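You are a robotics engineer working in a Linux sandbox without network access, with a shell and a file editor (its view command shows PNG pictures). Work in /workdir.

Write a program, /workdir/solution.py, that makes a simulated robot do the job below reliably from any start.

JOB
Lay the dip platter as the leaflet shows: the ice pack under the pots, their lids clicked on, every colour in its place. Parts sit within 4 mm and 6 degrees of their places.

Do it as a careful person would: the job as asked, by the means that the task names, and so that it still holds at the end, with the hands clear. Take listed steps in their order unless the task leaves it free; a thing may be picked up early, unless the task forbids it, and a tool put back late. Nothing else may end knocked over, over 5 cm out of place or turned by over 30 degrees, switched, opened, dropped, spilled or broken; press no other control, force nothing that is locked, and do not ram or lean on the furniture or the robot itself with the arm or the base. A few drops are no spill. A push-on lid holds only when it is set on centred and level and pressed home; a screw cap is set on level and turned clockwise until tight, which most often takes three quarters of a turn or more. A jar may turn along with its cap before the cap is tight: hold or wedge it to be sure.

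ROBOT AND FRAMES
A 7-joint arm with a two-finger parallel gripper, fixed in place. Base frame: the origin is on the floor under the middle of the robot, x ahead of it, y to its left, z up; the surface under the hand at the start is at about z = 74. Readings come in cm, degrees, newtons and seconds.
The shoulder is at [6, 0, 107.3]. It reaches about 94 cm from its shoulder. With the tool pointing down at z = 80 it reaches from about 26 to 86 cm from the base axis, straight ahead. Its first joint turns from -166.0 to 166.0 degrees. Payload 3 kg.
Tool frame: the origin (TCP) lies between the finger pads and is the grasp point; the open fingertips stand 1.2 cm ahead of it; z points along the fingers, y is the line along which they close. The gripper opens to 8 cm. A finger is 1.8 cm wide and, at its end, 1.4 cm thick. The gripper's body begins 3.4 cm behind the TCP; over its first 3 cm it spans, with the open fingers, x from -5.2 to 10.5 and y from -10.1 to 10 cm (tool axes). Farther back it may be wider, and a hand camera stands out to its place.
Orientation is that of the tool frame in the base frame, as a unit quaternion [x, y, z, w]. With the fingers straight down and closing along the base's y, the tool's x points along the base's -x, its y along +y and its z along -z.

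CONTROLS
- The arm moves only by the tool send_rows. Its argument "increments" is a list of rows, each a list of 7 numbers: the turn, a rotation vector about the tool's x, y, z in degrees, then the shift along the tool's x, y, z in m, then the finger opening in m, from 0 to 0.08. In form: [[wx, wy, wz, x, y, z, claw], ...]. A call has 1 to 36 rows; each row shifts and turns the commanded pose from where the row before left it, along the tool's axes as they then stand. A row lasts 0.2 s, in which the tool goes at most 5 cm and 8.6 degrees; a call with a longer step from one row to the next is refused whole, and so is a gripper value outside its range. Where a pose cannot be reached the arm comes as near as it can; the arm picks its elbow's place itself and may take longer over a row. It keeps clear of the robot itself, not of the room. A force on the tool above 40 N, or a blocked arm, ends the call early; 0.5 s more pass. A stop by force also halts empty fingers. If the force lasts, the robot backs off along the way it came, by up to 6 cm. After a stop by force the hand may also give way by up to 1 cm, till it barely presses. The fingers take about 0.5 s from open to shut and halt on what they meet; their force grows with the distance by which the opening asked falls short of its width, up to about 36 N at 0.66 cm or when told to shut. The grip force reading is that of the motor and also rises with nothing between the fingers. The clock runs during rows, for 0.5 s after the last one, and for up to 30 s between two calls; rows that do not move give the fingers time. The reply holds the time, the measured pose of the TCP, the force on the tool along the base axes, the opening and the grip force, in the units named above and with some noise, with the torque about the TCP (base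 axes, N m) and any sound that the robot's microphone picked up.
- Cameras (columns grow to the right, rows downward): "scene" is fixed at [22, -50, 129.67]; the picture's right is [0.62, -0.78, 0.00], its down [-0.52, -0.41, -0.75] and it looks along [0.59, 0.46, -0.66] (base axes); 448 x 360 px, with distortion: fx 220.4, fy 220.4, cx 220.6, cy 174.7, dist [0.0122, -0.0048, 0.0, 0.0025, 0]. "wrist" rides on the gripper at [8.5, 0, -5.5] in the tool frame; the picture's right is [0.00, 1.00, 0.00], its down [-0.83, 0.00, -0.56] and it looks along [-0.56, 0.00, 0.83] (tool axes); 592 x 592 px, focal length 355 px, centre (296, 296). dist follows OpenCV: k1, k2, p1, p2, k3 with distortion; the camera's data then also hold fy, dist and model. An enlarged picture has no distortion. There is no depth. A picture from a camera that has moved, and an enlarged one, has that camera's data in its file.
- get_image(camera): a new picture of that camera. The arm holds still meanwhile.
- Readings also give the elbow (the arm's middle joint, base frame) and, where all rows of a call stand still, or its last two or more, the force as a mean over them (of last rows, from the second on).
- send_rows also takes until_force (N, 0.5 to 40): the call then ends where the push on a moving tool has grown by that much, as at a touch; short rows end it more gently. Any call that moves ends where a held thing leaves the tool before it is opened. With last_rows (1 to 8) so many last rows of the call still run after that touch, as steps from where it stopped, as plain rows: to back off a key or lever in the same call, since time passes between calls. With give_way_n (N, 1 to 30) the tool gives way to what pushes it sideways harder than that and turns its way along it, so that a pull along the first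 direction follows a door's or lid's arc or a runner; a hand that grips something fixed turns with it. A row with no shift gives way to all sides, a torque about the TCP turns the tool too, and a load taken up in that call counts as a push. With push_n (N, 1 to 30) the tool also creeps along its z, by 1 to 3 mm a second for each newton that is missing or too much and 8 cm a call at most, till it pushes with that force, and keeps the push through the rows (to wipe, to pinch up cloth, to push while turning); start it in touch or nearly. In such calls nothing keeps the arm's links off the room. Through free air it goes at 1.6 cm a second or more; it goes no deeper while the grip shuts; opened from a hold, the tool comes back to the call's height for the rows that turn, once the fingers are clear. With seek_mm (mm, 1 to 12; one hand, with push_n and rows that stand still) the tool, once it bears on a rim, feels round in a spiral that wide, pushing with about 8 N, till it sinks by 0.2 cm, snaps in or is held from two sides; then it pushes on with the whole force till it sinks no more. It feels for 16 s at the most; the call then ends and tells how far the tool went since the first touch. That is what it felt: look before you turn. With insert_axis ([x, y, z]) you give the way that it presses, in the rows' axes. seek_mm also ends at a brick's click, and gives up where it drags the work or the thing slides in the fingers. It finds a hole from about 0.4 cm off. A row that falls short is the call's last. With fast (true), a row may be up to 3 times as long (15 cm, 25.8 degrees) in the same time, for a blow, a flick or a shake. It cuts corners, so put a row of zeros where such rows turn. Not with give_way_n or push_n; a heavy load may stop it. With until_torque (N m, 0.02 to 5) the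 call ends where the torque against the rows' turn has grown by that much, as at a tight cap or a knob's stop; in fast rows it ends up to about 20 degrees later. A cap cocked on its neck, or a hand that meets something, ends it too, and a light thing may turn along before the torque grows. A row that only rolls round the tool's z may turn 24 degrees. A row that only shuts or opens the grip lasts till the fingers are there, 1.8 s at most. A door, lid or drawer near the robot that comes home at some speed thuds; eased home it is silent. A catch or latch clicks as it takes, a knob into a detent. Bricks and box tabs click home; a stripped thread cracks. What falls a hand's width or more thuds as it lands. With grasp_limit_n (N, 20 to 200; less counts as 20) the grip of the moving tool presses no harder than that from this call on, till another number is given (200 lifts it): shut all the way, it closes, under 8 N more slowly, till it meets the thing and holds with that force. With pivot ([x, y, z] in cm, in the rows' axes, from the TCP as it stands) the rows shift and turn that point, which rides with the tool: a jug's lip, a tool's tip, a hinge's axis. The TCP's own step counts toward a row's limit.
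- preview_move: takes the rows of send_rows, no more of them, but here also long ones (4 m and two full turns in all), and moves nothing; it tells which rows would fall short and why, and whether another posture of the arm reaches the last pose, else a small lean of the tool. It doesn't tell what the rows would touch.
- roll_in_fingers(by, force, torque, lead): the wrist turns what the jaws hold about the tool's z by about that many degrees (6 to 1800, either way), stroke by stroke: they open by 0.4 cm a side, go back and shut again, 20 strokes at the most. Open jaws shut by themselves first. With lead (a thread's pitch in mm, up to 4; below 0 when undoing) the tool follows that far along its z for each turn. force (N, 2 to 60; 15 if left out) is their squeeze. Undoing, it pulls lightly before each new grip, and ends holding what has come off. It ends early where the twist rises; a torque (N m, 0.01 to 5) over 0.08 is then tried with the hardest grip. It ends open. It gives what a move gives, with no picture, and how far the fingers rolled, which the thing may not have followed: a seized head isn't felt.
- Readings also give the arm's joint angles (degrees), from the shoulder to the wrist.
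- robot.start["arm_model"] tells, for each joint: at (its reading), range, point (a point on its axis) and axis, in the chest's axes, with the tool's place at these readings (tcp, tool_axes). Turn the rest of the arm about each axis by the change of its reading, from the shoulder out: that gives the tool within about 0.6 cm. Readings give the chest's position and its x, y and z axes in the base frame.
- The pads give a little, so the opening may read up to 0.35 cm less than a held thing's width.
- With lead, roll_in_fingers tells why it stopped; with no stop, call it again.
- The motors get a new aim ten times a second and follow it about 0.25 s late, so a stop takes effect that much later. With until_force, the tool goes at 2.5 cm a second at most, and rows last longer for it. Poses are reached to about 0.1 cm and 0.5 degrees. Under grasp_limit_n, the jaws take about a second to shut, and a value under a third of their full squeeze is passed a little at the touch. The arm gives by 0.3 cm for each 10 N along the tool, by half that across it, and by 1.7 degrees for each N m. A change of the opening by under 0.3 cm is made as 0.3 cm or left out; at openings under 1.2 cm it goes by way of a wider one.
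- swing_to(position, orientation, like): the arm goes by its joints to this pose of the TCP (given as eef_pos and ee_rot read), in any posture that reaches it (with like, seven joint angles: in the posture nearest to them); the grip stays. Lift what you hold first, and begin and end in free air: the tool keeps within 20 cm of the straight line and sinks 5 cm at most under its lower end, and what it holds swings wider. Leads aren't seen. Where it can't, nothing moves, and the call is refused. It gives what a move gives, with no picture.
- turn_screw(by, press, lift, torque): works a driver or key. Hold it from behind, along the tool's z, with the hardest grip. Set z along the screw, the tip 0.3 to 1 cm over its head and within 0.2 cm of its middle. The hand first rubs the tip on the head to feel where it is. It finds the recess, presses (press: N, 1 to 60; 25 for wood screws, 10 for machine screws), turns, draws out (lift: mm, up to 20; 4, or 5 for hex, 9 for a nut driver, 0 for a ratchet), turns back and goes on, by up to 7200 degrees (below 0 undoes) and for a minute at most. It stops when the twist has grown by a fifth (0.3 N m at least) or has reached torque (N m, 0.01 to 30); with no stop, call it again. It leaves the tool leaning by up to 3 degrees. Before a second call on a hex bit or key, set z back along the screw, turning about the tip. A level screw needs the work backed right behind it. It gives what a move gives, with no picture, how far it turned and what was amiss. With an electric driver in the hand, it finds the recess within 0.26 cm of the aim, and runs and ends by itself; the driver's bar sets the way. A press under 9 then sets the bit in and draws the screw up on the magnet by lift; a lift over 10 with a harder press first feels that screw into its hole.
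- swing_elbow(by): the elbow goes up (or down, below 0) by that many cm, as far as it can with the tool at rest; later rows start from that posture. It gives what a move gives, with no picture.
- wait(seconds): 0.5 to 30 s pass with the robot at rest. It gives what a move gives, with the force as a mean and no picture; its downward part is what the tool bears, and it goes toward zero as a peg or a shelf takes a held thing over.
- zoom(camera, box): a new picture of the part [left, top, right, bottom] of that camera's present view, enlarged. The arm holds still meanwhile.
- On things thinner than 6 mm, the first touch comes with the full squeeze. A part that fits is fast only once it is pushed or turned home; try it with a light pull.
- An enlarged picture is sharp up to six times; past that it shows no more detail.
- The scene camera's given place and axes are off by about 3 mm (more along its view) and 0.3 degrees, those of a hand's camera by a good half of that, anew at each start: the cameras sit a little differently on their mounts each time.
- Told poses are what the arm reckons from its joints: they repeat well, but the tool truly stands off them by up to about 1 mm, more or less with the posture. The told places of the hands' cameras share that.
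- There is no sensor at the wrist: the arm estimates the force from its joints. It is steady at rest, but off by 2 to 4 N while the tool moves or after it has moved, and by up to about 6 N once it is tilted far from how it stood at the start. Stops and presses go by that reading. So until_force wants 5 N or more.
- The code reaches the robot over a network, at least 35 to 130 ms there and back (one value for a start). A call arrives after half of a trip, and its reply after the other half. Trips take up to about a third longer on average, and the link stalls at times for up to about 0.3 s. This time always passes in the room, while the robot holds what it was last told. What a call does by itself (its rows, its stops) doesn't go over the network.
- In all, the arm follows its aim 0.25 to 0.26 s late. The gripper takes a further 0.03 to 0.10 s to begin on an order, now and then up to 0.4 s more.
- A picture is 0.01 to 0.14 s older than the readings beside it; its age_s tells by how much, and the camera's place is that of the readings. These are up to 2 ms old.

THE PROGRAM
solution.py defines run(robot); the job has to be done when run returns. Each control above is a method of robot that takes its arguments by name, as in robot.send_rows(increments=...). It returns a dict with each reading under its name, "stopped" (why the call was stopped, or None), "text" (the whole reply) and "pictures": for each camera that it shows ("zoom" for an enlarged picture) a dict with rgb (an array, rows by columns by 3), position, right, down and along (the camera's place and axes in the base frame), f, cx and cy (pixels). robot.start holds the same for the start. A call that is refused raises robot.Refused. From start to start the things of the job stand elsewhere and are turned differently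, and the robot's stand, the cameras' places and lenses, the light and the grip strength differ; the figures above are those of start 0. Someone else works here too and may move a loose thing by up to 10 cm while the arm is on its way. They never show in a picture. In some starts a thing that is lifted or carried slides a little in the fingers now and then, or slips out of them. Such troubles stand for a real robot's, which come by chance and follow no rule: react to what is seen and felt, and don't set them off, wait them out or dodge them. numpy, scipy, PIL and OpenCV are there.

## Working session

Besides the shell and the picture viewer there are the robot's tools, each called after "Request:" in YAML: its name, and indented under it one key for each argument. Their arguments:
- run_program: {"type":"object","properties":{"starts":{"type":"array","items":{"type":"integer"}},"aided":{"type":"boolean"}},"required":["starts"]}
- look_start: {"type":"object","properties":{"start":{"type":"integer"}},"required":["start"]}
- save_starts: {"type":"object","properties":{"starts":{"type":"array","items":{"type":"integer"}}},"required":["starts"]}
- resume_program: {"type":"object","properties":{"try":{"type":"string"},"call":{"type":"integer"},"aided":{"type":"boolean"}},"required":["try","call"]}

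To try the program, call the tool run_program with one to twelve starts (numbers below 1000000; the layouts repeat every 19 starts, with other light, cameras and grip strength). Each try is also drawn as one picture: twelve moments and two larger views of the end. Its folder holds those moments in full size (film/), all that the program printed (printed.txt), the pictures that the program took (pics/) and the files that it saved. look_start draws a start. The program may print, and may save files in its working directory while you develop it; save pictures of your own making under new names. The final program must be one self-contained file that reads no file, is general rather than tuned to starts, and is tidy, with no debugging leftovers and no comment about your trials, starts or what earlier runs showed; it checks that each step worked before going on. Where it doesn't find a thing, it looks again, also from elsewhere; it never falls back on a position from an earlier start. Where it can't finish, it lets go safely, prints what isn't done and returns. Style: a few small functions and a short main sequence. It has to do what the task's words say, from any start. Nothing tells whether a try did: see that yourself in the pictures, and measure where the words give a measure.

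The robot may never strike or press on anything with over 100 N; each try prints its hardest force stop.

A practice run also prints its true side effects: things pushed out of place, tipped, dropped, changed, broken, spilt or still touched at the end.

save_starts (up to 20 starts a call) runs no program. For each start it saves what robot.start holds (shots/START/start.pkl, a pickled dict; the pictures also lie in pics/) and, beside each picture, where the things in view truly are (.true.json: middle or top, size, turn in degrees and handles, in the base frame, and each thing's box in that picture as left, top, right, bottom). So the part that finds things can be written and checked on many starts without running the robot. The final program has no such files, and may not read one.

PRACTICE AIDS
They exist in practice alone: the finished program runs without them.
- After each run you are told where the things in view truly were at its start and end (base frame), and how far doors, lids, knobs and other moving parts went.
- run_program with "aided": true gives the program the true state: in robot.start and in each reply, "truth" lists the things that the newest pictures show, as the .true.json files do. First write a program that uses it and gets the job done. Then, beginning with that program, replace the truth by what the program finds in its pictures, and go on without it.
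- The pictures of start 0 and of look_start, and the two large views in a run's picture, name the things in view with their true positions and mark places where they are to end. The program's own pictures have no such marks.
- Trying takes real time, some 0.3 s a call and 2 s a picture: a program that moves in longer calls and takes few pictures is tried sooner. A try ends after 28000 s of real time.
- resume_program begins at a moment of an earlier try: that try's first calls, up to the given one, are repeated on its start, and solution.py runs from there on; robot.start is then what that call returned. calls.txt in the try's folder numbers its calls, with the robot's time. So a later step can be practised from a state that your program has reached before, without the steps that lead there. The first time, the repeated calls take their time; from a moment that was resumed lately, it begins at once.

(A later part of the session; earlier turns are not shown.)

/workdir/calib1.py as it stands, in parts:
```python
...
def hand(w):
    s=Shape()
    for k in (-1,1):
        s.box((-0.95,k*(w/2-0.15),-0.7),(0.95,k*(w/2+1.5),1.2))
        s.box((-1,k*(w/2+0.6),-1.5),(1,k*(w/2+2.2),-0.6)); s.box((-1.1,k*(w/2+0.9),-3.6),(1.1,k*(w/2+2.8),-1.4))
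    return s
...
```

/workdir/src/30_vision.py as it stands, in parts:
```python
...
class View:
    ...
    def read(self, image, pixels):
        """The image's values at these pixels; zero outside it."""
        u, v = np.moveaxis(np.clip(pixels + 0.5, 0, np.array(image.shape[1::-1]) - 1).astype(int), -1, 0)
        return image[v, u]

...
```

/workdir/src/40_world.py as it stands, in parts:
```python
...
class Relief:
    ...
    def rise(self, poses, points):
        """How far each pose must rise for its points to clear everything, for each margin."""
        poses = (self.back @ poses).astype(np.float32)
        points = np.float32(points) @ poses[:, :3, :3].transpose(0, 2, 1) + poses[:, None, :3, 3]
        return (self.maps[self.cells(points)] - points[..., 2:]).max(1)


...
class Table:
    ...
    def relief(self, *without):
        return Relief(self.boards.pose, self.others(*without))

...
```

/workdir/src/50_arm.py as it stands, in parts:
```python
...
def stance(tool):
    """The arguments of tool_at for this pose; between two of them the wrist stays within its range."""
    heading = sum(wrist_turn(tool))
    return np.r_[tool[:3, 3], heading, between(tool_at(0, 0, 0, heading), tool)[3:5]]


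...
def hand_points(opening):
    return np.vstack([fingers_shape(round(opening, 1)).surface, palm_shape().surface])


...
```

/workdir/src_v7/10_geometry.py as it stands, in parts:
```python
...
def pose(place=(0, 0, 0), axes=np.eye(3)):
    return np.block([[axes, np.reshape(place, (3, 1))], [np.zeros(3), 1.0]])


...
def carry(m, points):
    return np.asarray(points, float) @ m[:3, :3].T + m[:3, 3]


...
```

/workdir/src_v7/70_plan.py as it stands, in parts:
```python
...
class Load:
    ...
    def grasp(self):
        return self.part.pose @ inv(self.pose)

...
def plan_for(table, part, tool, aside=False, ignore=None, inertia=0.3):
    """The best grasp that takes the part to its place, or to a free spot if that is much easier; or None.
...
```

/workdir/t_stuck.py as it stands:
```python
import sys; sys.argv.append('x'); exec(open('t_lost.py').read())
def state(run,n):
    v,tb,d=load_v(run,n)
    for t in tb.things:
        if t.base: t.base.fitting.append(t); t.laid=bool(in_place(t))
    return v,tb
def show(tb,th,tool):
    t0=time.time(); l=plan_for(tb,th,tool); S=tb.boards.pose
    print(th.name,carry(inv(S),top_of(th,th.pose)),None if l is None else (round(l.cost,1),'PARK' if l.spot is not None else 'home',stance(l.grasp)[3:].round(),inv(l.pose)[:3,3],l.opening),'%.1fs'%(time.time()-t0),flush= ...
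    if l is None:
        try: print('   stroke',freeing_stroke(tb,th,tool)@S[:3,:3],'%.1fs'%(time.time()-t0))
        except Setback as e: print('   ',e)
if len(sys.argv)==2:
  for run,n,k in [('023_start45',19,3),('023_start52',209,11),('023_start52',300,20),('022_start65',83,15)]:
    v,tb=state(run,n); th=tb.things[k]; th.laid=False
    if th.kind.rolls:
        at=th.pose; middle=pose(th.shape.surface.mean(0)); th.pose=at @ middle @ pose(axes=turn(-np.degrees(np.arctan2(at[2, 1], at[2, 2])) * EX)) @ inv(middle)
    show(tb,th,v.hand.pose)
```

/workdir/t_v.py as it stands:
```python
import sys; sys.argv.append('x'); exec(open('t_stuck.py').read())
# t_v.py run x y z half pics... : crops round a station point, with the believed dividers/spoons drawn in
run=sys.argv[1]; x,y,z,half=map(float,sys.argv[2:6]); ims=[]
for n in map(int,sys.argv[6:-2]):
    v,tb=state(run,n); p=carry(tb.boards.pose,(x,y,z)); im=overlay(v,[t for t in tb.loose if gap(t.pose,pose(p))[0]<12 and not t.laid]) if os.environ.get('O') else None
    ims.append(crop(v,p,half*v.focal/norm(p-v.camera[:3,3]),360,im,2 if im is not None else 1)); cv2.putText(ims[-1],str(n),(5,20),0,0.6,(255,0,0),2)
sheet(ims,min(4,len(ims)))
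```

```bash
cd /workdir && cat lg.sh; ./lg.sh 032_start61 334 336 | cut -c1-170 | tail -12; ./lg.sh 032_start61 344 372 divider | grep -v "^.*confirm divider True.*off" | cut -c1-170 | tail -32; echo; ./lg.sh 032_start60 238 239 | cut -c1-170 | tail -8; ./lg.sh 032_start60 347 348 | cut -c1-170 | tail -8; O=1 python t_v.py 032_start61 -9.5 37 1 7 336 343 344 351 352 354 361 362; cp view/m.png view/a.png;  O=1 python t_v.py 032_start60 -9.5 32 1 7 239 246 348 355; cp view/m.png view/b.png; python -c "
from PIL import Image
import numpy as np
Image.fromarray(np.vstack([np.array(Image.open('view/%s.png'%k)) for k in 'ab'])).save('view/m.png')"
```

```text
#!/bin/sh
# lg.sh RUN FROM TO [name] : log lines between two pictures, without the confirms of other things
awk -v a=$2 -v b=$3 -v n="$4" '$1+0>=a && $1+0<=b && !($4=="confirm" && (n=="" || index($0,n)==0)) && $4!="survey" && $4!="exact" {print}' runs/$1*/log.txt | cut -c1-${W:-165} | uniq
334 c1717 t3226   base True q 0.86 vis 0.45 [ 0.16 -0.6  -0.06] ERR [ 0.03  0.02 -0.04] yaw -0.1 tilt 0/0
334 c1717 t3226 CHECK divider off 0.17 0.2
334 c1717 t3226 plan divider PARK pick [91.  7.  4.] put [61.  8. -0.] open 3.3
335 c1722 t3235 plan divider PARK pick [89.  8.  5.] put [60.  9.  0.] open 4.8
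336 c1726 t3239 plan divider PARK pick [89.  8.  5.] put [59.  9. -0.] open 4.8
336 c1730 t3246     send_rows stopped in row 8: the force on the tool changed by None F [-1.2, 1.8, 1.5] w 4.78 [-9.4  35.56  2.47]
336 c1730 t3246   lower (3.0, 0.4) left 0.14 F [-1.2  1.8  1.5]
336 c1731 t3248     send_rows stopped in row 1: the force on the tool passed its None F [-0.4, 3.3, 0.7] w 1.76 [-9.17 35.52  2.9 ]
336 c1732 t3249   !! pick_up the fingers did not close on it
336 c1732 t3249 recover
362 c1859 t3552 plan divider NONE
362 c1859 t3552 plan divider PARK pick [91.  7. -0.] put [61.  6. -4.] open 4.8
362 c1859 t3552 plan divider PARK pick [90. -0. -0.] put [46.  0.  0.] open 4.8
362 c1859 t3552 plan divider PARK pick [91.  7. -0.] put [61.  6. -4.] open 4.8
362 c1859 t3552 plan divider PARK pick [90. -0. -0.] put [46. -0. -0.] open 4.8
362 c1859 t3552 plan divider PARK pick [91.  7. -0.] put [61.  7. -3.] open 4.8
362 c1859 t3552 plan divider PARK pick [91.  7. -0.] put [61.  6. -4.] open 4.8
362 c1859 t3552 plan divider PARK pick [90. -0. -0.] put [46. -0. -0.] open 4.8
362 c1859 t3552 plan divider PARK pick [91. 22. -0.] put [ 61.  20. -11.] open 4.8
362 c1859 t3552 plan divider PARK pick [90. -0. -0.] put [46.  0.  0.] open 4.8
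362 c1859 t3552 STROKE divider [-0.49 -0.5   0.  ]
362 c1865 t3583     send_rows stopped in row 11: the force on the tool changed b None F [-0.8, 0.7, 2.2] w 0.91 [-9.06 37.43  3.23]
362 c1865 t3583   lower (2.3, 0.2) left 0.60 F [-0.8  0.7  2.2]
362 c1867 t3590 recover
368 c1894 t3627 search divider True [0.36, 0.82, 0.77, 0.67, 0.48, 0.39, 0.84, 0.61] [-10.85  36.97   1.09] ERR [0.1  0.02 0.  ] yaw -0.4 tilt 78/108
370 c1902 t3669 confirm divider True [0.84, 0.85] [-10.89  36.99   1.09] ERR [0.04 0.02 0.1 ] yaw -1.0 tilt 74/108 
370 c1902 t3669 plan divider NONE
370 c1902 t3669 plan divider PARK pick [90.  7. -0.] put [61.  6. -4.] open 4.8
370 c1902 t3669 plan divider PARK pick [90. -0. -0.] put [46.  0.  0.] open 4.8
370 c1902 t3669 plan divider PARK pick [90.  7. -0.] put [61.  6. -4.] open 4.8
370 c1902 t3669 plan divider PARK pick [90. -0. -0.] put [46. -0. -0.] open 4.8
370 c1902 t3669 plan divider PARK pick [90.  7. -0.] put [61.  7. -4.] open 4.8
370 c1902 t3669 plan divider PARK pick [90.  7. -0.] put [61.  6. -4.] open 4.8
370 c1902 t3669 plan divider PARK pick [90. -0. -0.] put [46. -0. -0.] open 4.8
370 c1902 t3669 plan divider PARK pick [90. -0. -0.] put [46.  0.  0.] open 4.8
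370 c1902 t3669 STROKE divider [ 0.49  0.5  -0.  ]
370 c1908 t3698     send_rows stopped in row 12: the force on the tool changed b None F [-1.4, 0.1, 1.3] w 0.92 [-9.43 36.99  3.26]
370 c1908 t3698   lower (2.3, 0.2) left 0.74 F [-1.4  0.1  1.3]
370 c1910 t3705 FAILED too many recoveries
370 c1910 t3705 plan corn bundle  pick [-74.   0.   0.] put [ 1.  0. -0.] open 4.3
371 c1914 t3716 plan corn bundle  pick [-75.   0.   0.] put [ 1.  0. -0.] open 4.3
371 c1918 t3723   lower (3.0, 0.4) left 0.06 F [-2.1  2.2  1.6]

238 c1311 t2699 plan divider PARK pick [88.  0.  5.] put [43.  4.  4.] open 4.8
238 c1311 t2699 plan divider NONE
238 c1311 t2699 plan divider PARK pick [ 42. -30.  33.] put [  0.   0. -45.] open 4.8
239 c1315 t2708 plan divider PARK pick [89.  0.  7.] put [44.  5.  4.] open 4.8
239 c1319 t2715   lower (3.0, 0.4) left 0.07 F [-0.2  1.1  1.4]
239 c1320 t2716     send_rows stopped in row 1: the force on the tool passed its None F [-0.3, 0.6, 1.1] w 1.39 [-9.17 30.22  2.96]
239 c1321 t2716   !! pick_up the fingers did not close on it
239 c1321 t2716 recover
347 c1959 t3758   base True q 0.81 vis 0.50 [ 0.55 -0.12 -0.04] ERR [-0.02 -0.12 -0.16] yaw 0.0 tilt 0/0
347 c1959 t3758 CHECK divider off 0.08 0.1
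347 c1959 t3758 plan divider PARK pick [81.  1.  6.] put [52.  4.  5.] open 4.8
348 c1964 t3766 plan divider PARK pick [82.  1.  5.] put [52.  3.  4.] open 4.8
348 c1968 t3773   lower (3.0, 0.4) left 0.05 F [-0.3  0.2  1. ]
348 c1969 t3774     send_rows stopped in row 1: the force on the tool passed its None F [2.8, 2.4, 5.9] w 0.29 [-9.29 30.81  4.27]
348 c1970 t3776   !! pick_up the fingers did not close on it
348 c1970 t3776 recover
```

View /workdir/view/m.png

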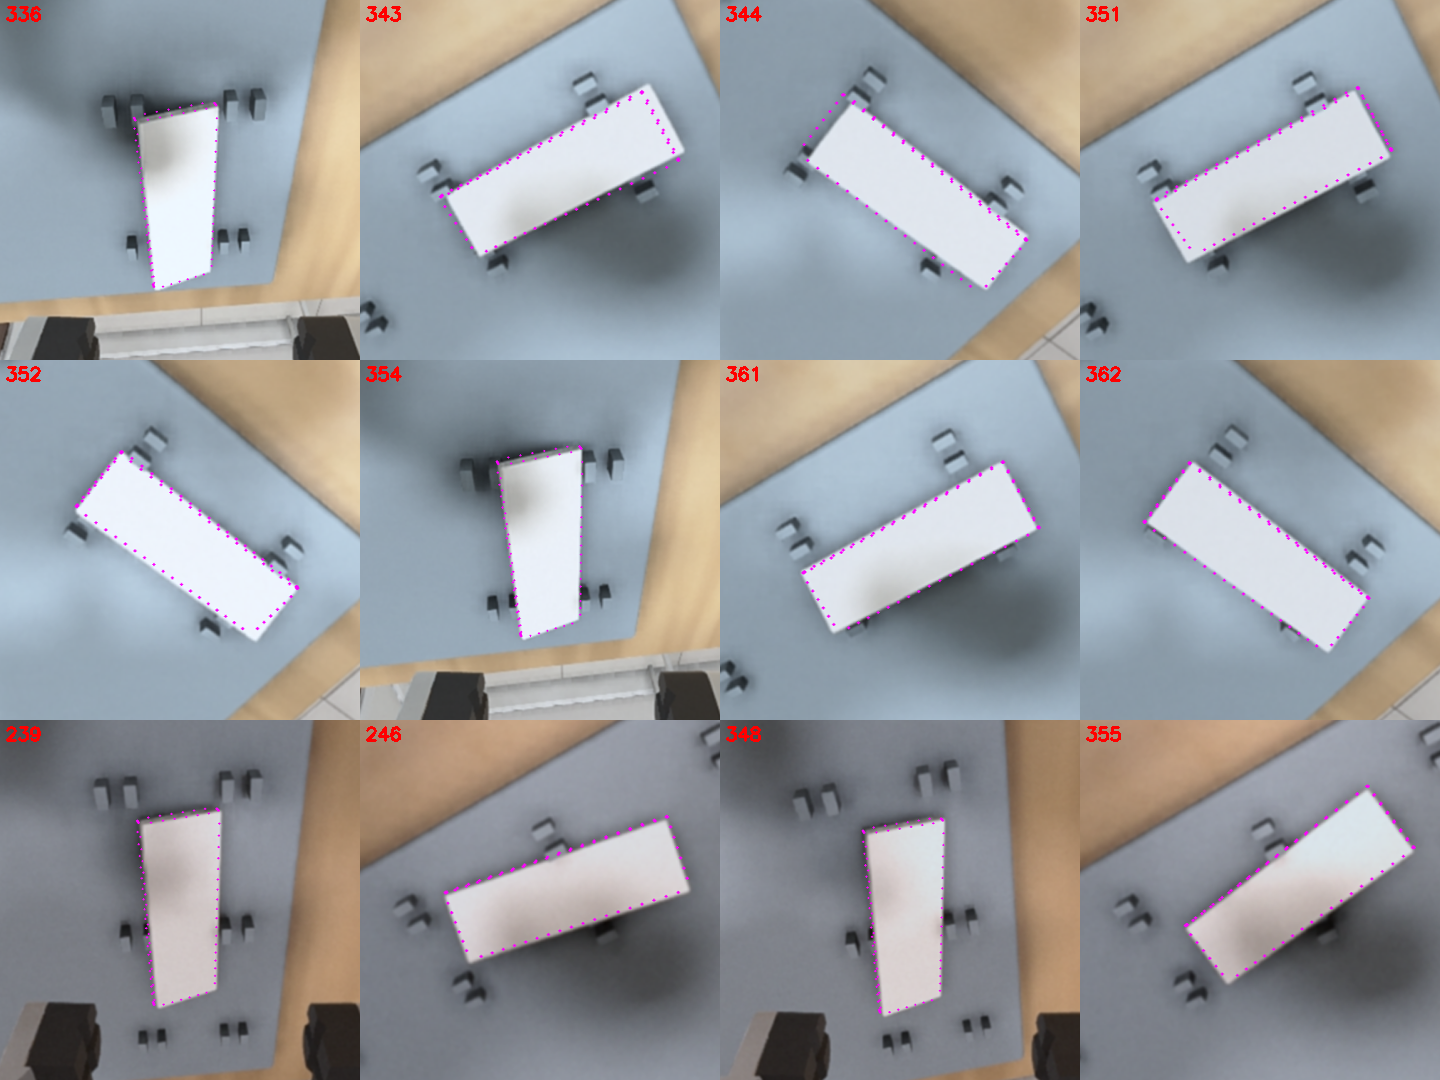

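```bash
cd /workdir && cat t_stuck.py; cat > t_catch.py <<'E'
import sys; sys.argv.append('x'); exec(open('t_stuck.py').read())
C=[('032_start61',336),('032_start61',354),('032_start61',362),('032_start61',370),('032_start61',258),('032_start60',239),('032_start60',348),('032_start60',259),('032_start60',230),('030_start86',202),('030_start86',210),('030_start86',218),('030_start86',114),('030_start84',82),('026_start51',169),('026_start51',181),('026_start47',599),('026_start47',725),('032_start61',267)]
for run,n in C:
    v,tb=state(run,n); S=tb.boards.pose
    for p in tb.parts['dividers']:
        t=np.degrees(np.arccos(min(1,abs(p.pose[2,0]))))
        if not 3<t<45: continue
        l=plan_for(tb,p,v.hand.pose); s='%s %d at %s tilt %.0f '%(run,n,carry(inv(S)@p.pose,(0,0,1.4)),t)
        if not l: print(s,'NONE'); continue
        P=carry(l.pose,p.shape.surface); P=P[abs(P[:,0])<0.9]
        z=[P[sg*P[:,1]>(sg*P[:,1]).max()-0.16,2].min() for sg in (-1,1)]
        print(s,'lean',stance(l.grasp)[3:].round(),'w',l.width,'open %.1f'%l.opening,'edge z',np.round(z,2),'clear %.2f'%-tb.relief(p).rise(l.grasp[None],hand_points(l.opening))[0,0],'cost %.0f'%l.cost,flush=True)
E
OMP_NUM_THREADS=1 timeout 500 python t_catch.py
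```

```text
import sys; sys.argv.append('x'); exec(open('t_lost.py').read())
def state(run,n):
    v,tb,d=load_v(run,n)
    for t in tb.things:
        if t.base: t.base.fitting.append(t); t.laid=bool(in_place(t))
    return v,tb
def show(tb,th,tool):
    t0=time.time(); l=plan_for(tb,th,tool); S=tb.boards.pose
    print(th.name,carry(inv(S),top_of(th,th.pose)),None if l is None else (round(l.cost,1),'PARK' if l.spot is not None else 'home',stance(l.grasp)[3:].round(),inv(l.pose)[:3,3],l.opening),'%.1fs'%(time.time()-t0),flush=True)
    if l is None:
        try: print('   stroke',freeing_stroke(tb,th,tool)@S[:3,:3],'%.1fs'%(time.time()-t0))
        except Setback as e: print('   ',e)
if len(sys.argv)==2:
  for run,n,k in [('023_start45',19,3),('023_start52',209,11),('023_start52',300,20),('022_start65',83,15)]:
    v,tb=state(run,n); th=tb.things[k]; th.laid=False
    if th.kind.rolls:
        at=th.pose; middle=pose(th.shape.surface.mean(0)); th.pose=at @ middle @ pose(axes=turn(-np.degrees(np.arctan2(at[2, 1], at[2, 2])) * EX)) @ inv(middle)
    show(tb,th,v.hand.pose)
032_start61 336 at [-9.4  38.11  1.41] tilt 15  lean [89.  8.  5.] w 2.8 open 3.8 edge z [0.22 1.17] clear 0.00 cost 100
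032_start61 354 at [-9.65 37.49  1.34] tilt 13  lean [90.  8.  7.] w 2.8 open 3.8 edge z [0.48 1.43] clear -0.00 cost 114
032_start61 362 at [-8.98 37.42  1.45] tilt 12  lean [91.  9.  9.] w 2.8 open 3.8 edge z [0.38 1.36] clear -0.00 cost 106
032_start61 370 at [-9.48 36.99  1.37] tilt 12  NONE
032_start61 258 at [-14.63  22.25   0.83] tilt 13  lean [ 62. -34.   4.] w 2.8 open 3.8 edge z [0.48 0.48] clear -0.00 cost 75
032_start61 258 at [-9.41 38.09  1.53] tilt 17  NONE
032_start60 239 at [-9.49 32.63  1.31] tilt 15  lean [88.  0.  5.] w 2.8 open 3.8 edge z [0.34 1.29] clear -0.00 cost 99
032_start60 239 at [-11.76  14.65   0.78] tilt 7  NONE
032_start60 348 at [-9.52 33.08  1.31] tilt 14  lean [81.  1.  6.] w 2.8 open 3.8 edge z [0.37 1.32] clear -0.00 cost 99
032_start60 259 at [-9.5  33.06  1.41] tilt 16  NONE
032_start60 259 at [-15.2   14.68   0.76] tilt 7  NONE
032_start60 230 at [-9.49 32.63  1.31] tilt 15  lean [88.  0.  5.] w 2.8 open 3.8 edge z [0.34 1.29] clear -0.00 cost 99
032_start60 230 at [-11.76  14.65   0.78] tilt 7  NONE
032_start60 230 at [-6.04  6.26  1.95] tilt 12  lean [26.  7. -1.] w 2.8 open 3.8 edge z [0.18 0.18] clear 0.22 cost 91
030_start86 202 at [-9.17 36.8   1.44] tilt 17  NONE
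030_start86 210 at [-9.52 37.41  1.36] tilt 17  NONE
030_start86 218 at [-9.6  36.99  1.38] tilt 16  lean [136. -19. -13.] w 2.8 open 3.8 edge z [0.31 1.35] clear -0.00 cost 112
030_start86 114 at [-6.33  2.25  1.98] tilt 13  NONE
030_start84 82 at [-9.67 15.18  1.  ] tilt 36  NONE
026_start51 169 at [-10.4   23.39   1.39] tilt 14  lean [ 91. -46.   5.] w 2.8 open 3.8 edge z [-0.07  1.31] clear -0.00 cost 84
026_start51 181 at [-11.57  23.45   1.46] tilt 16  lean [ 90. -45.   5.] w 2.8 open 3.8 edge z [-0.32  1.06] clear -0.00 cost 81
026_start47 599 at [-5.73 -0.15  2.21] tilt 6  lean [ 12.   5. -31.] w 2.8 open 3.8 edge z [-0.34 -0.34] clear 0.41 cost 71
026_start47 599 at [-8.93 20.65  1.65] tilt 20  lean [85.  2. -0.] w 2.8 open 3.8 edge z [-0.07  0.89] clear 0.13 cost 91
026_start47 725 at [-5.19  5.43  1.37] tilt 16  NONE
026_start47 725 at [-9.02 20.53  1.59] tilt 21  NONE
032_start61 267 at [-14.36  22.23   0.98] tilt 17  lean [ 66. -36.  -3.] w 2.8 open 3.8 edge z [0.54 0.54] clear -0.00 cost 76
032_start61 267 at [-9.32 38.07  1.36] tilt 16  lean [89.  8.  4.] w 2.8 open 3.8 edge z [0.26 1.21] clear -0.00 cost 101
```

```bash
cd /workdir && W=150 ./lg.sh 032_start61 267 271 divider | grep -v "plan" | sed -E 's/ c[0-9]+ t[0-9]+//' | tail -9; W=150 ./lg.sh 032_start61 280 284 divider | grep -v "plan" | sed -E 's/ c[0-9]+ t[0-9]+//' | tail -9;  W=150 ./lg.sh 032_start61 302 306 divider | grep -v "plan" | sed -E 's/ c[0-9]+ t[0-9]+//' | tail -8; W=150 ./lg.sh 032_start61 315 319 divider | grep -v "plan" | sed -E 's/ c[0-9]+ t[0-9]+//' | tail -8; echo; W=150 ./lg.sh 032_start60 266 292 divider | sed -E 's/ c[0-9]+ t[0-9]+//' | grep -v "send_rows stopped in row [0-9]*: the force on the tool changed" | tail -52
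```

```text
267 confirm divider True [0.89, 0.86] [-15.69  22.69   0.59] ERR [-0.06 -0.06  0.03] yaw 3.7 tilt 75/105 
267   lower (3.0, 0.4) left 0.04 F [-2.5 -0.6 -1.2]
269   inhand [0.2, 0.41, 0.19, 0.32, 0.3, 0.49]  w 2.67 ERR [-0.04  0.22 -0.01] yaw 58.9 tilt 90/90
269   lower (1.6,) left 0.16 F [-1.5 -4.1  2.2]
269   go_in 0.1599999999999966 dz -0.01
271 confirm divider False [0.29] [-25.5   26.8    4.47] (true far [47.6 45.7 74.2]) 
271   !! check it is not where it was put
271 recover
280 confirm divider True [0.89, 0.86, 0.85] [-20.47  26.66   0.22] ERR [-0.05  0.03  0.02] yaw -0.5 tilt 90/90 
280   lower (3.0, 0.4) left 0.02 F [0.9 2.9 2.8]
282   inhand [0.19, 0.75, 0.41, 0.64, 0.73, 0.77]  w 2.68 ERR [-0.03  0.04 -0.03] yaw 22.9 tilt 90/90
282   lower (1.6,) left 0.10 F [-4.1 -3.3 -0.9]
282   go_in 0.09999999999999432 dz -0.01
284 confirm divider False [0.21] [-25.5   29.8    4.47] (true far [38.6 48.8 74.2]) 
284 confirm divider False [0.3] [-25.5   29.8    4.47] (true far [38.6 48.8 74.2]) 
284   !! check it is not where it was put
284 recover
302   lower (3.0, 0.4) left 0.15 F [-0.2  3.2  5.1]
304   inhand [0.31, 0.79, 0.47, 0.7, 0.78, 0.78]  w 2.68 ERR [ 0.08 -0.06  0.06] yaw 85.6 tilt 90/90
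304   lower (1.6,) left 0.13 F [-1.7 -2.3  0.9]
304   go_in 0.12999999999999545 dz 0.05
306 confirm divider False [0.33] [-28.25  32.8    4.47] (true far [44.8 51.8 74.2]) 
306 confirm divider False [0.36] [-28.25  32.8    4.47] (true far [44.8 51.8 74.2]) 
306   !! check it is not where it was put
306 recover
315 confirm divider True [0.9, 0.89, 0.87] [-23.15  32.73   0.22] ERR [0.05 0.01 0.  ] yaw -0.1 tilt 90/90 
315   lower (3.0, 0.4) left 0.06 F [-0.9  3.6  4.8]
317   inhand [0.19, 0.79, 0.6, 0.69, 0.78, 0.78]  w 2.68 ERR [ 0.05 -0.06  0.11] yaw -64.1 tilt 90/90
317     send_rows stopped in row 7: the force on the tool changed by None F [-2.2, -3.3, -0.5] w 2.68 [-26.78  34.47   5.02]
317   lower (1.6,) left 0.17 F [-2.2 -3.3 -0.5]
317   go_in 0.1699999999999875 dz 0.08
319 confirm divider True [0.83, 0.83, 0.81] [-25.52  35.89   4.47] ERR [-0.06 -0.03 -0.05] yaw 88.7 tilt 90/90 
319 CHECK divider off 38.83 118.7

276   base True q 0.77 vis 0.49 [ 0.48 -0.05 -0.06] ERR [-0.09  0.01 -0.13] yaw 0.1 tilt 0/0
276 CHECK divider off 0.50 5.9
276 plan divider  pick [  0.  -0. -13.] put [ 0.  0. -7.] open 2.4
277 confirm divider True [0.61, 0.61, 0.36, 0.37] [-3.91 -2.68  1.57] ERR [-0.04  0.03  0.18] yaw 0.5 tilt 8/6 off 0.82 7.8
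277 plan divider  pick [  0.   0. -15.] put [ 0.  0. -7.] open 2.4
277   lower (3.0, 0.4) left 0.03 F [-0.1  2.1  1.7]
279   inhand [0.45, 0.61, 0.49, 0.6, 0.38, 0.65] SLID [ 0.08  0.    0.59  0.   -0.   -0.  ] w 0.36 ERR [-0.03 -0.08 -0.32] yaw 0.0 tilt 0/
279   base True q 0.82 vis 0.49 [ 0.51 -0.11 -0.04] ERR [-0.06 -0.05 -0.11] yaw 0.1 tilt 0/0
279   lower (np.float32(4.8001084),) left 1.26 F [0.9 1.7 0.8]
279   go_in 1.2601084327697691 dz 1.14
280   inhand [0.3, 0.63, 0.49, 0.54, 0.61, 0.64]  w 0.36 ERR [ 0.07 -0.03 -0.39] yaw 0.1 tilt 0/3
280   base True q 0.81 vis 0.50 [ 0.51 -0.11 -0.06] ERR [-0.06 -0.05 -0.13] yaw 0.1 tilt 0/0
280   lower (np.float32(4.8000994),) left 0.67 F [-0.5  1.8  2. ]
280   go_in 0.6700993728637741 dz 0.57
282 confirm divider True [0.92, 0.93, 0.62, 0.63] [-3.99 -2.7   1.29] ERR [-0.07  0.01 -0.09] yaw -0.1 tilt 6/6 off 0.54 5.6
282   base True q 0.81 vis 0.51 [ 0.5  -0.1  -0.05] ERR [-0.07 -0.04 -0.12] yaw 0.1 tilt 0/0
282 CHECK divider off 0.53 5.6
282 plan divider  pick [-0. -0. -6.] put [0. 0. 0.] open 2.4
283 confirm divider True [0.53, 0.91, 0.39, 0.39] [-4.16 -2.69  1.63] ERR [-0.37  0.04  0.23] yaw -0.3 tilt 11/6 off 0.90 10.7
283 plan divider  pick [ -0.  -1. -11.] put [0. 0. 0.] open 2.4
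283   lower (3.0, 0.4) left -0.04 F [-0.6  1.9  1.8]
285   inhand [0.29, 0.55, 0.34, 0.47, 0.5, 0.59]  w 0.32 ERR [-0.34  0.01  0.34] yaw 0.2 tilt 0/5
285   base True q 0.84 vis 0.51 [ 0.5  -0.1  -0.04] ERR [-0.07 -0.05 -0.11] yaw 0.0 tilt 0/0
285   lower (np.float32(4.80008),) left 3.20 F [-0.2  0.3  1.5]
285   go_in 3.200079822540289 dz 3.08
286   inhand [0.34, 0.55, 0.35, 0.49, 0.48, 0.62]  w 0.32 ERR [-0.32  0.01  0.31] yaw 0.2 tilt 0/5
286   base True q 0.82 vis 0.51 [ 0.52 -0.11 -0.06] ERR [-0.05 -0.05 -0.14] yaw 0.0 tilt 0/0
286   lower (np.float32(4.8000693),) left 1.45 F [-0.7  1.3  2.5]
286   go_in 1.4500693321227942 dz 1.37
287   inhand [0.31, 0.55, 0.35, 0.46, 0.48, 0.63]  w 0.32 ERR [-0.27 -0.03  0.33] yaw 0.3 tilt 0/4
287   base True q 0.84 vis 0.51 [ 0.5  -0.1  -0.06] ERR [-0.07 -0.04 -0.14] yaw 0.0 tilt 0/0
287   lower (np.float32(4.8000584),) left 3.04 F [-3.2  0.7  2.2]
287   go_in 3.040058364868173 dz 2.91
288   inhand [0.31, 0.55, 0.34, 0.47, 0.5, 0.62]  w 0.32 ERR [-0.32  0.02  0.35] yaw -0.2 tilt 0/4
288   base True q 0.83 vis 0.51 [ 0.53 -0.11 -0.06] ERR [-0.05 -0.05 -0.14] yaw 0.1 tilt 0/0
288   lower (np.float32(4.8000517),) left 2.23 F [-1.1  1.3  1.6]
288   go_in 2.230051689147956 dz 2.08
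288   !! put_down it does not go in
288 recover
288 put_aside
289   inhand [0.48, 0.55, 0.48, 0.63, 0.63, 0.66]  w 0.32 ERR [-0.11 -0.43  0.33] yaw 0.3 tilt 0/5
289   lower (1.6,) left 1.56 F [-0.8  1.2  1. ]
289   go_in 1.5600000000000023 dz 1.43
290   inhand [0.49, 0.55, 0.48, 0.61, 0.63, 0.67]  w 0.32 ERR [-0.01 -0.37  0.38] yaw 0.4 tilt 0/5
290   lower (1.6,) left 1.50 F [0.2 1.  1.2]
290   go_in 1.5 dz 1.40
291   inhand [0.49, 0.55, 0.48, 0.62, 0.63, 0.67]  w 0.32 ERR [-0.09 -0.32  0.29] yaw -0.5 tilt 0/5
291   lower (1.6,) left 1.54 F [-0.2  0.8  1.6]
291   go_in 1.539999999999992 dz 1.40
292   inhand [0.5, 0.55, 0.38, 0.61, 0.64, 0.66]  w 0.32 ERR [-0.1  -0.39  0.28] yaw -0.5 tilt 0/4
292   lower (1.6,) left 0.73 F [-0.3 -0.1  2.7]
292   go_in 0.7299999999999898 dz 0.67
```

```bash
cd /workdir && W=150 ./lg.sh 032_start60 52 118 spoon | grep -v "plan" | sed -E 's/ c[0-9]+ t[0-9]+//; s/\[[0-9., ]+\] \[/[/' | grep -E "confirm|STROKE|lower" | head -30; echo; grep -n -E "DROP spoon|FAILED|RECOVERED" runs/032_start59/log.txt | cut -c1-80; W=150 ./lg.sh 032_start59 150 260 spoon | sed -E 's/ c[0-9]+ t[0-9]+//; s/\[[0-9., ]+\] \[/[/' | grep -E "spoon True|spoon False|STROKE|lower|!! (pick|hover)|plan spoon  |PARK" | awk '/plan/{p=$0; next} {if(p!="" && /lower/){print p}; p=""; print}' | uniq | head -60
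```

```text
 54 confirm spoon True [ -1.1  -12.16   1.25] ERR [ 0.01  0.04 -0.07] yaw -0.7 tilt 90/90 
 54 confirm spoon True [  0.5 -42.    0.8] ERR [-0.11  0.04 -0.02] yaw -0.1 tilt 0/0 
 54 STROKE spoon [-3.5  -0.01  0.  ]
 54   lower (2.3, 0.2) left 1.03 F [0.2 0.7 2. ]
 62 confirm spoon True [ -1.3  -12.22   1.25] ERR [-0.02 -0.01 -0.08] yaw 0.5 tilt 90/90 
 62 confirm spoon True [  0.52 -42.     0.8 ] ERR [-0.1   0.05 -0.04] yaw -0.1 tilt 0/0 
 62 STROKE spoon [-3.5 -0.   0. ]
 62   lower (2.3, 0.2) left 1.01 F [0.2 2.1 1.3]
 70 confirm spoon True [ -1.45 -12.2    1.25] ERR [-0.02  0.02 -0.08] yaw 0.1 tilt 90/90 
 70 confirm spoon True [  0.49 -42.     0.8 ] ERR [-0.11  0.04 -0.03] yaw -0.1 tilt 0/0 
 70 STROKE spoon [-3.5  -0.01  0.  ]
 70   lower (2.3, 0.2) left 1.05 F [-0.8  1.4  2.5]
 78 confirm spoon True [ -1.61 -12.27   1.25] ERR [ 0.05 -0.04 -0.07] yaw -1.1 tilt 90/90 
 78 confirm spoon True [  0.52 -41.99   0.8 ] ERR [-0.08  0.05 -0.02] yaw -0.1 tilt 0/0 
 78 STROKE spoon [-3.5 -0.   0. ]
 78   lower (2.3, 0.2) left 0.92 F [-0.8  1.9  1.2]
 86 confirm spoon True [ -0.82 -12.02   1.21] ERR [-0.03  0.   -0.04] yaw -12.1 tilt 86/87 
 86 confirm spoon True [  0.51 -42.     0.8 ] ERR [-0.09  0.03 -0.02] yaw -0.1 tilt 0/0 
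 86 STROKE spoon [-3.5 -0.   0. ]
 86   lower (2.3, 0.2) left 0.82 F [-1.4  0.9  1.9]
 94 confirm spoon True [ -1.47 -12.13   1.25] ERR [ 0.05 -0.09 -0.07] yaw 0.2 tilt 90/89 
 94 confirm spoon True [  0.51 -41.99   0.8 ] ERR [-0.09  0.04 -0.03] yaw -0.1 tilt 0/0 
 94 STROKE spoon [ 0.01 -6.5   0.  ]
 94   lower (2.3, 0.2) left 1.03 F [-0.9  2.5  2.5]
102 confirm spoon True [ -1.44 -13.23   1.25] ERR [-0.15  0.    0.03] yaw -1.6 tilt 90/90 
102 confirm spoon True [  0.53 -41.99   0.8 ] ERR [-0.09  0.05 -0.03] yaw -0.1 tilt 0/0 
102 STROKE spoon [ 0.01 -3.5   0.  ]
102   lower (2.3, 0.2) left 0.89 F [0.1 2.  2.3]
110 confirm spoon True [ -1.06 -13.21   1.25] ERR [0.04 0.01 0.03] yaw -0.6 tilt 90/90 
110 confirm spoon True [  0.51 -42.     0.8 ] ERR [-0.09  0.03 -0.02] yaw -0.1 tilt 0/0 

147: 45 c309 t507 DROP spoon [ 4.06  4.3  11.25]
220: 73 c446 t768 RECOVERED 2
235: 79 c481 t829 DROP spoon [-8.09  3.67  5.25]
335:115 c653 t1169 RECOVERED 3
340:117 c666 t1193 DROP spoon [  3.38 -31.3    4.84]
411:142 c795 t1439 RECOVERED 2
462:159 c902 t1618 DROP spoon [ 5.05 -4.59 11.44]
689:262 c1373 t2661 FAILED too many recoveries
155 search spoon True [  1.81 -42.64   0.8 ] ERR [ 0.9  -0.25 -0.06] yaw 0.5 tilt 0/6
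157 confirm spoon True [  0.37 -42.04   1.22] ERR [0.07 0.15 0.33] yaw 1.2 tilt 7/6 
157 confirm spoon True [4.87 4.29 2.61] ERR [-0.11  0.09 -0.05] yaw -2.2 tilt 0/0 off 0.08 0.0
158 confirm spoon True [  0.52 -41.83   0.8 ] ERR [-0.38  0.56 -0.06] yaw 1.2 tilt 0/6 
158 plan spoon  pick [-47.  -0.   0.] put [-90.   0.   0.] open 2.9
158   lower (3.0, 0.4) left 0.06 F [ 1.7 -1.6  1.6]
165 search spoon False [ 5.05 -4.61 11.45] (true far [75.3  8.2 79.4])
171 search spoon True [9.12 0.86 0.92] (true far [73.  14.8 82.2])
173 confirm spoon False [9.12 0.86 0.92] (true far [73.  14.8 82.2]) 
179 search spoon True [ 4.79 -3.3   5.1 ] ERR [ 2.83  0.89 -0.24] yaw 1.4 tilt 89/87
181 confirm spoon True [ 4.97 -3.15  5.06] ERR [ 3.05  0.9  -0.17] yaw -1.2 tilt 87/87 
181 confirm spoon True [4.89 4.27 2.61] ERR [-0.08  0.07 -0.07] yaw -0.5 tilt 0/0 off 0.12 0.0
182 confirm spoon True [ 4.95 -3.07  5.  ] ERR [ 3.06  0.91 -0.31] yaw -2.1 tilt 88/87 
182 plan spoon PARK pick [ 17.  -6. -11.] put [90.  7.  0.] open 4.4
182   lower (3.0, 0.4) left -0.05 F [ 1.4 -1.3  1.4]
182   !! pick_up the fingers did not close on it
188 search spoon False [ 4.97 -3.06  5.01] ERR [ 3.06  0.91 -0.31] yaw -2.1 tilt 88/87
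194 search spoon True [9.61 7.31 0.93] (true far [73.  14.8 82.2])
196 confirm spoon True [10.89  6.97 -0.  ] (true far [73.  14.8 82.2]) 
196 confirm spoon True [4.84 4.26 2.62] ERR [-0.15  0.04 -0.09] yaw 0.1 tilt 0/0 off 0.11 0.0
197 confirm spoon True [10.94  7.39 -0.  ] (true far [73.  14.8 82.2]) 
197 plan spoon  pick [12. -0.  0.] put [180.   0.   0.] open 4.4
197   lower (3.0, 0.4) left 0.02 F [ 2.3 -3.1  3.3]
197   !! pick_up the fingers did not close on it
203 search spoon True [12.24  0.17  0.18] ERR [ 3.66  1.06 -0.07] yaw -88.9 tilt 21/87
205 confirm spoon True [11.52  0.14  0.26] ERR [ 2.21  0.72 -0.33] yaw -88.1 tilt 29/87 
205 confirm spoon True [4.85 4.26 2.61] ERR [-0.12  0.04 -0.08] yaw -0.4 tilt 0/0 off 0.10 0.0
206 confirm spoon False [11.52  0.14  0.26] ERR [ 2.21  0.72 -0.33] yaw -88.1 tilt 29/87 
206   !! hover_over it is not where it was
212 search spoon True [11.68  0.03  0.42] ERR [ 2.4   0.66 -0.17] yaw -88.4 tilt 29/87
214 confirm spoon True [11.49  0.33  0.29] ERR [ 2.2   0.8  -0.36] yaw 89.9 tilt 30/87 
214 confirm spoon True [4.82 4.26 2.61] ERR [-0.12  0.05 -0.08] yaw -0.9 tilt 0/0 off 0.09 0.0
215 confirm spoon False [11.49  0.33  0.29] ERR [ 2.2   0.8  -0.36] yaw 89.9 tilt 30/87 
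215   !! hover_over it is not where it was
221 search spoon True [ 6.89 -3.2   8.56] ERR [ 3.22  1.07 -0.8 ] yaw -49.8 tilt 134/87
223 confirm spoon True [ 6.64 -3.07  8.54] ERR [ 2.6   0.9  -1.26] yaw -52.4 tilt 140/87 
223 confirm spoon True [4.84 4.28 2.6 ] ERR [-0.12  0.06 -0.1 ] yaw -0.5 tilt 0/0 off 0.11 0.0
224 confirm spoon True [ 6.   -2.71  8.87] ERR [ 2.06  0.7  -1.03] yaw -70.0 tilt 142/87 
224 plan spoon PARK pick [-11.  21.   0.] put [19. 18. 11.] open 2.9
224   lower (3.0, 0.4) left 0.09 F [ 1.6 -3.9  3.4]
224   !! pick_up the fingers did not close on it
230 search spoon True [12.34 -1.49  0.33] ERR [3.73 0.4  0.19] yaw -17.1 tilt 17/86
232 confirm spoon True [11.89 -0.57  0.15] (true far [75.4  7.6 79.4]) 
232 confirm spoon True [4.9  4.27 2.62] ERR [-0.06  0.06 -0.07] yaw -3.0 tilt 0/1 off 0.01 0.0
233 confirm spoon False [11.89 -0.57  0.15] (true far [75.4  7.6 79.4]) 
233   !! hover_over it is not where it was
239 search spoon True [13.87 -1.37  0.97] ERR [ 2.88  0.4  -0.46] yaw -14.9 tilt 43/86
241 confirm spoon True [14.15 -0.83  1.09] ERR [ 3.39  0.46 -0.3 ] yaw -14.1 tilt 43/86 
241 confirm spoon True [4.9  4.29 2.61] ERR [-0.05  0.07 -0.09] yaw -2.6 tilt 0/1 off 0.00 0.0
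242 confirm spoon False [14.15 -0.83  1.09] ERR [ 3.39  0.46 -0.3 ] yaw -14.1 tilt 43/86 
242   !! hover_over it is not where it was
248 search spoon True [13.79 -1.41  1.06] ERR [ 2.82  0.39 -0.33] yaw -17.2 tilt 43/86
250 confirm spoon True [13.88 -0.92  1.15] ERR [ 3.2   0.42 -0.14] yaw -13.7 tilt 41/86 
250 confirm spoon True [4.89 4.28 2.61] ERR [-0.08  0.08 -0.09] yaw -2.3 tilt 0/1 off 0.02 0.0
251 confirm spoon True [13.82 -1.51  0.97] ERR [ 2.97  0.39 -0.29] yaw -13.6 tilt 41/86 
252 confirm spoon True [14.16 -1.7   1.22] ERR [ 3.01  0.44 -0.24] yaw -14.1 tilt 44/86 
253 confirm spoon False [14.16 -1.7   1.22] ERR [ 3.01  0.44 -0.24] yaw -14.1 tilt 44/86 
253   !! hover_over it is not where it was
259 search spoon True [14.58 -1.36  1.33] ERR [ 3.61  0.42 -0.06] yaw -14.1 tilt 43/86
```

```bash
cd /workdir && O=1 python t_v.py 032_start59 7 -3 5 9 162 163 180 182; cp view/m.png view/a.png;  O=1 python t_v.py 032_start60 -3 -7 1 9 53 54 86 110; cp view/m.png view/b.png; python -c "
from PIL import Image
import numpy as np
Image.fromarray(np.vstack([np.array(Image.open('view/%s.png'%k)) for k in 'ab'])).save('view/m.png')"; grep -E "^ *(159|158) " runs/032_start59/log.txt | cut -c1-140 | tail -6
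```

```text
158 c889 t1597 plan spoon  pick [-47.  -0.   0.] put [-90.   0.   0.] open 2.9
158 c893 t1604   lower (3.0, 0.4) left 0.06 F [ 1.7 -1.6  1.6]
159 c902 t1618 DROP spoon [ 5.05 -4.59 11.44]
159 c902 t1618   !! put_down dropped on purpose
159 c902 t1618 recover
159 c904 t1622 survey
```

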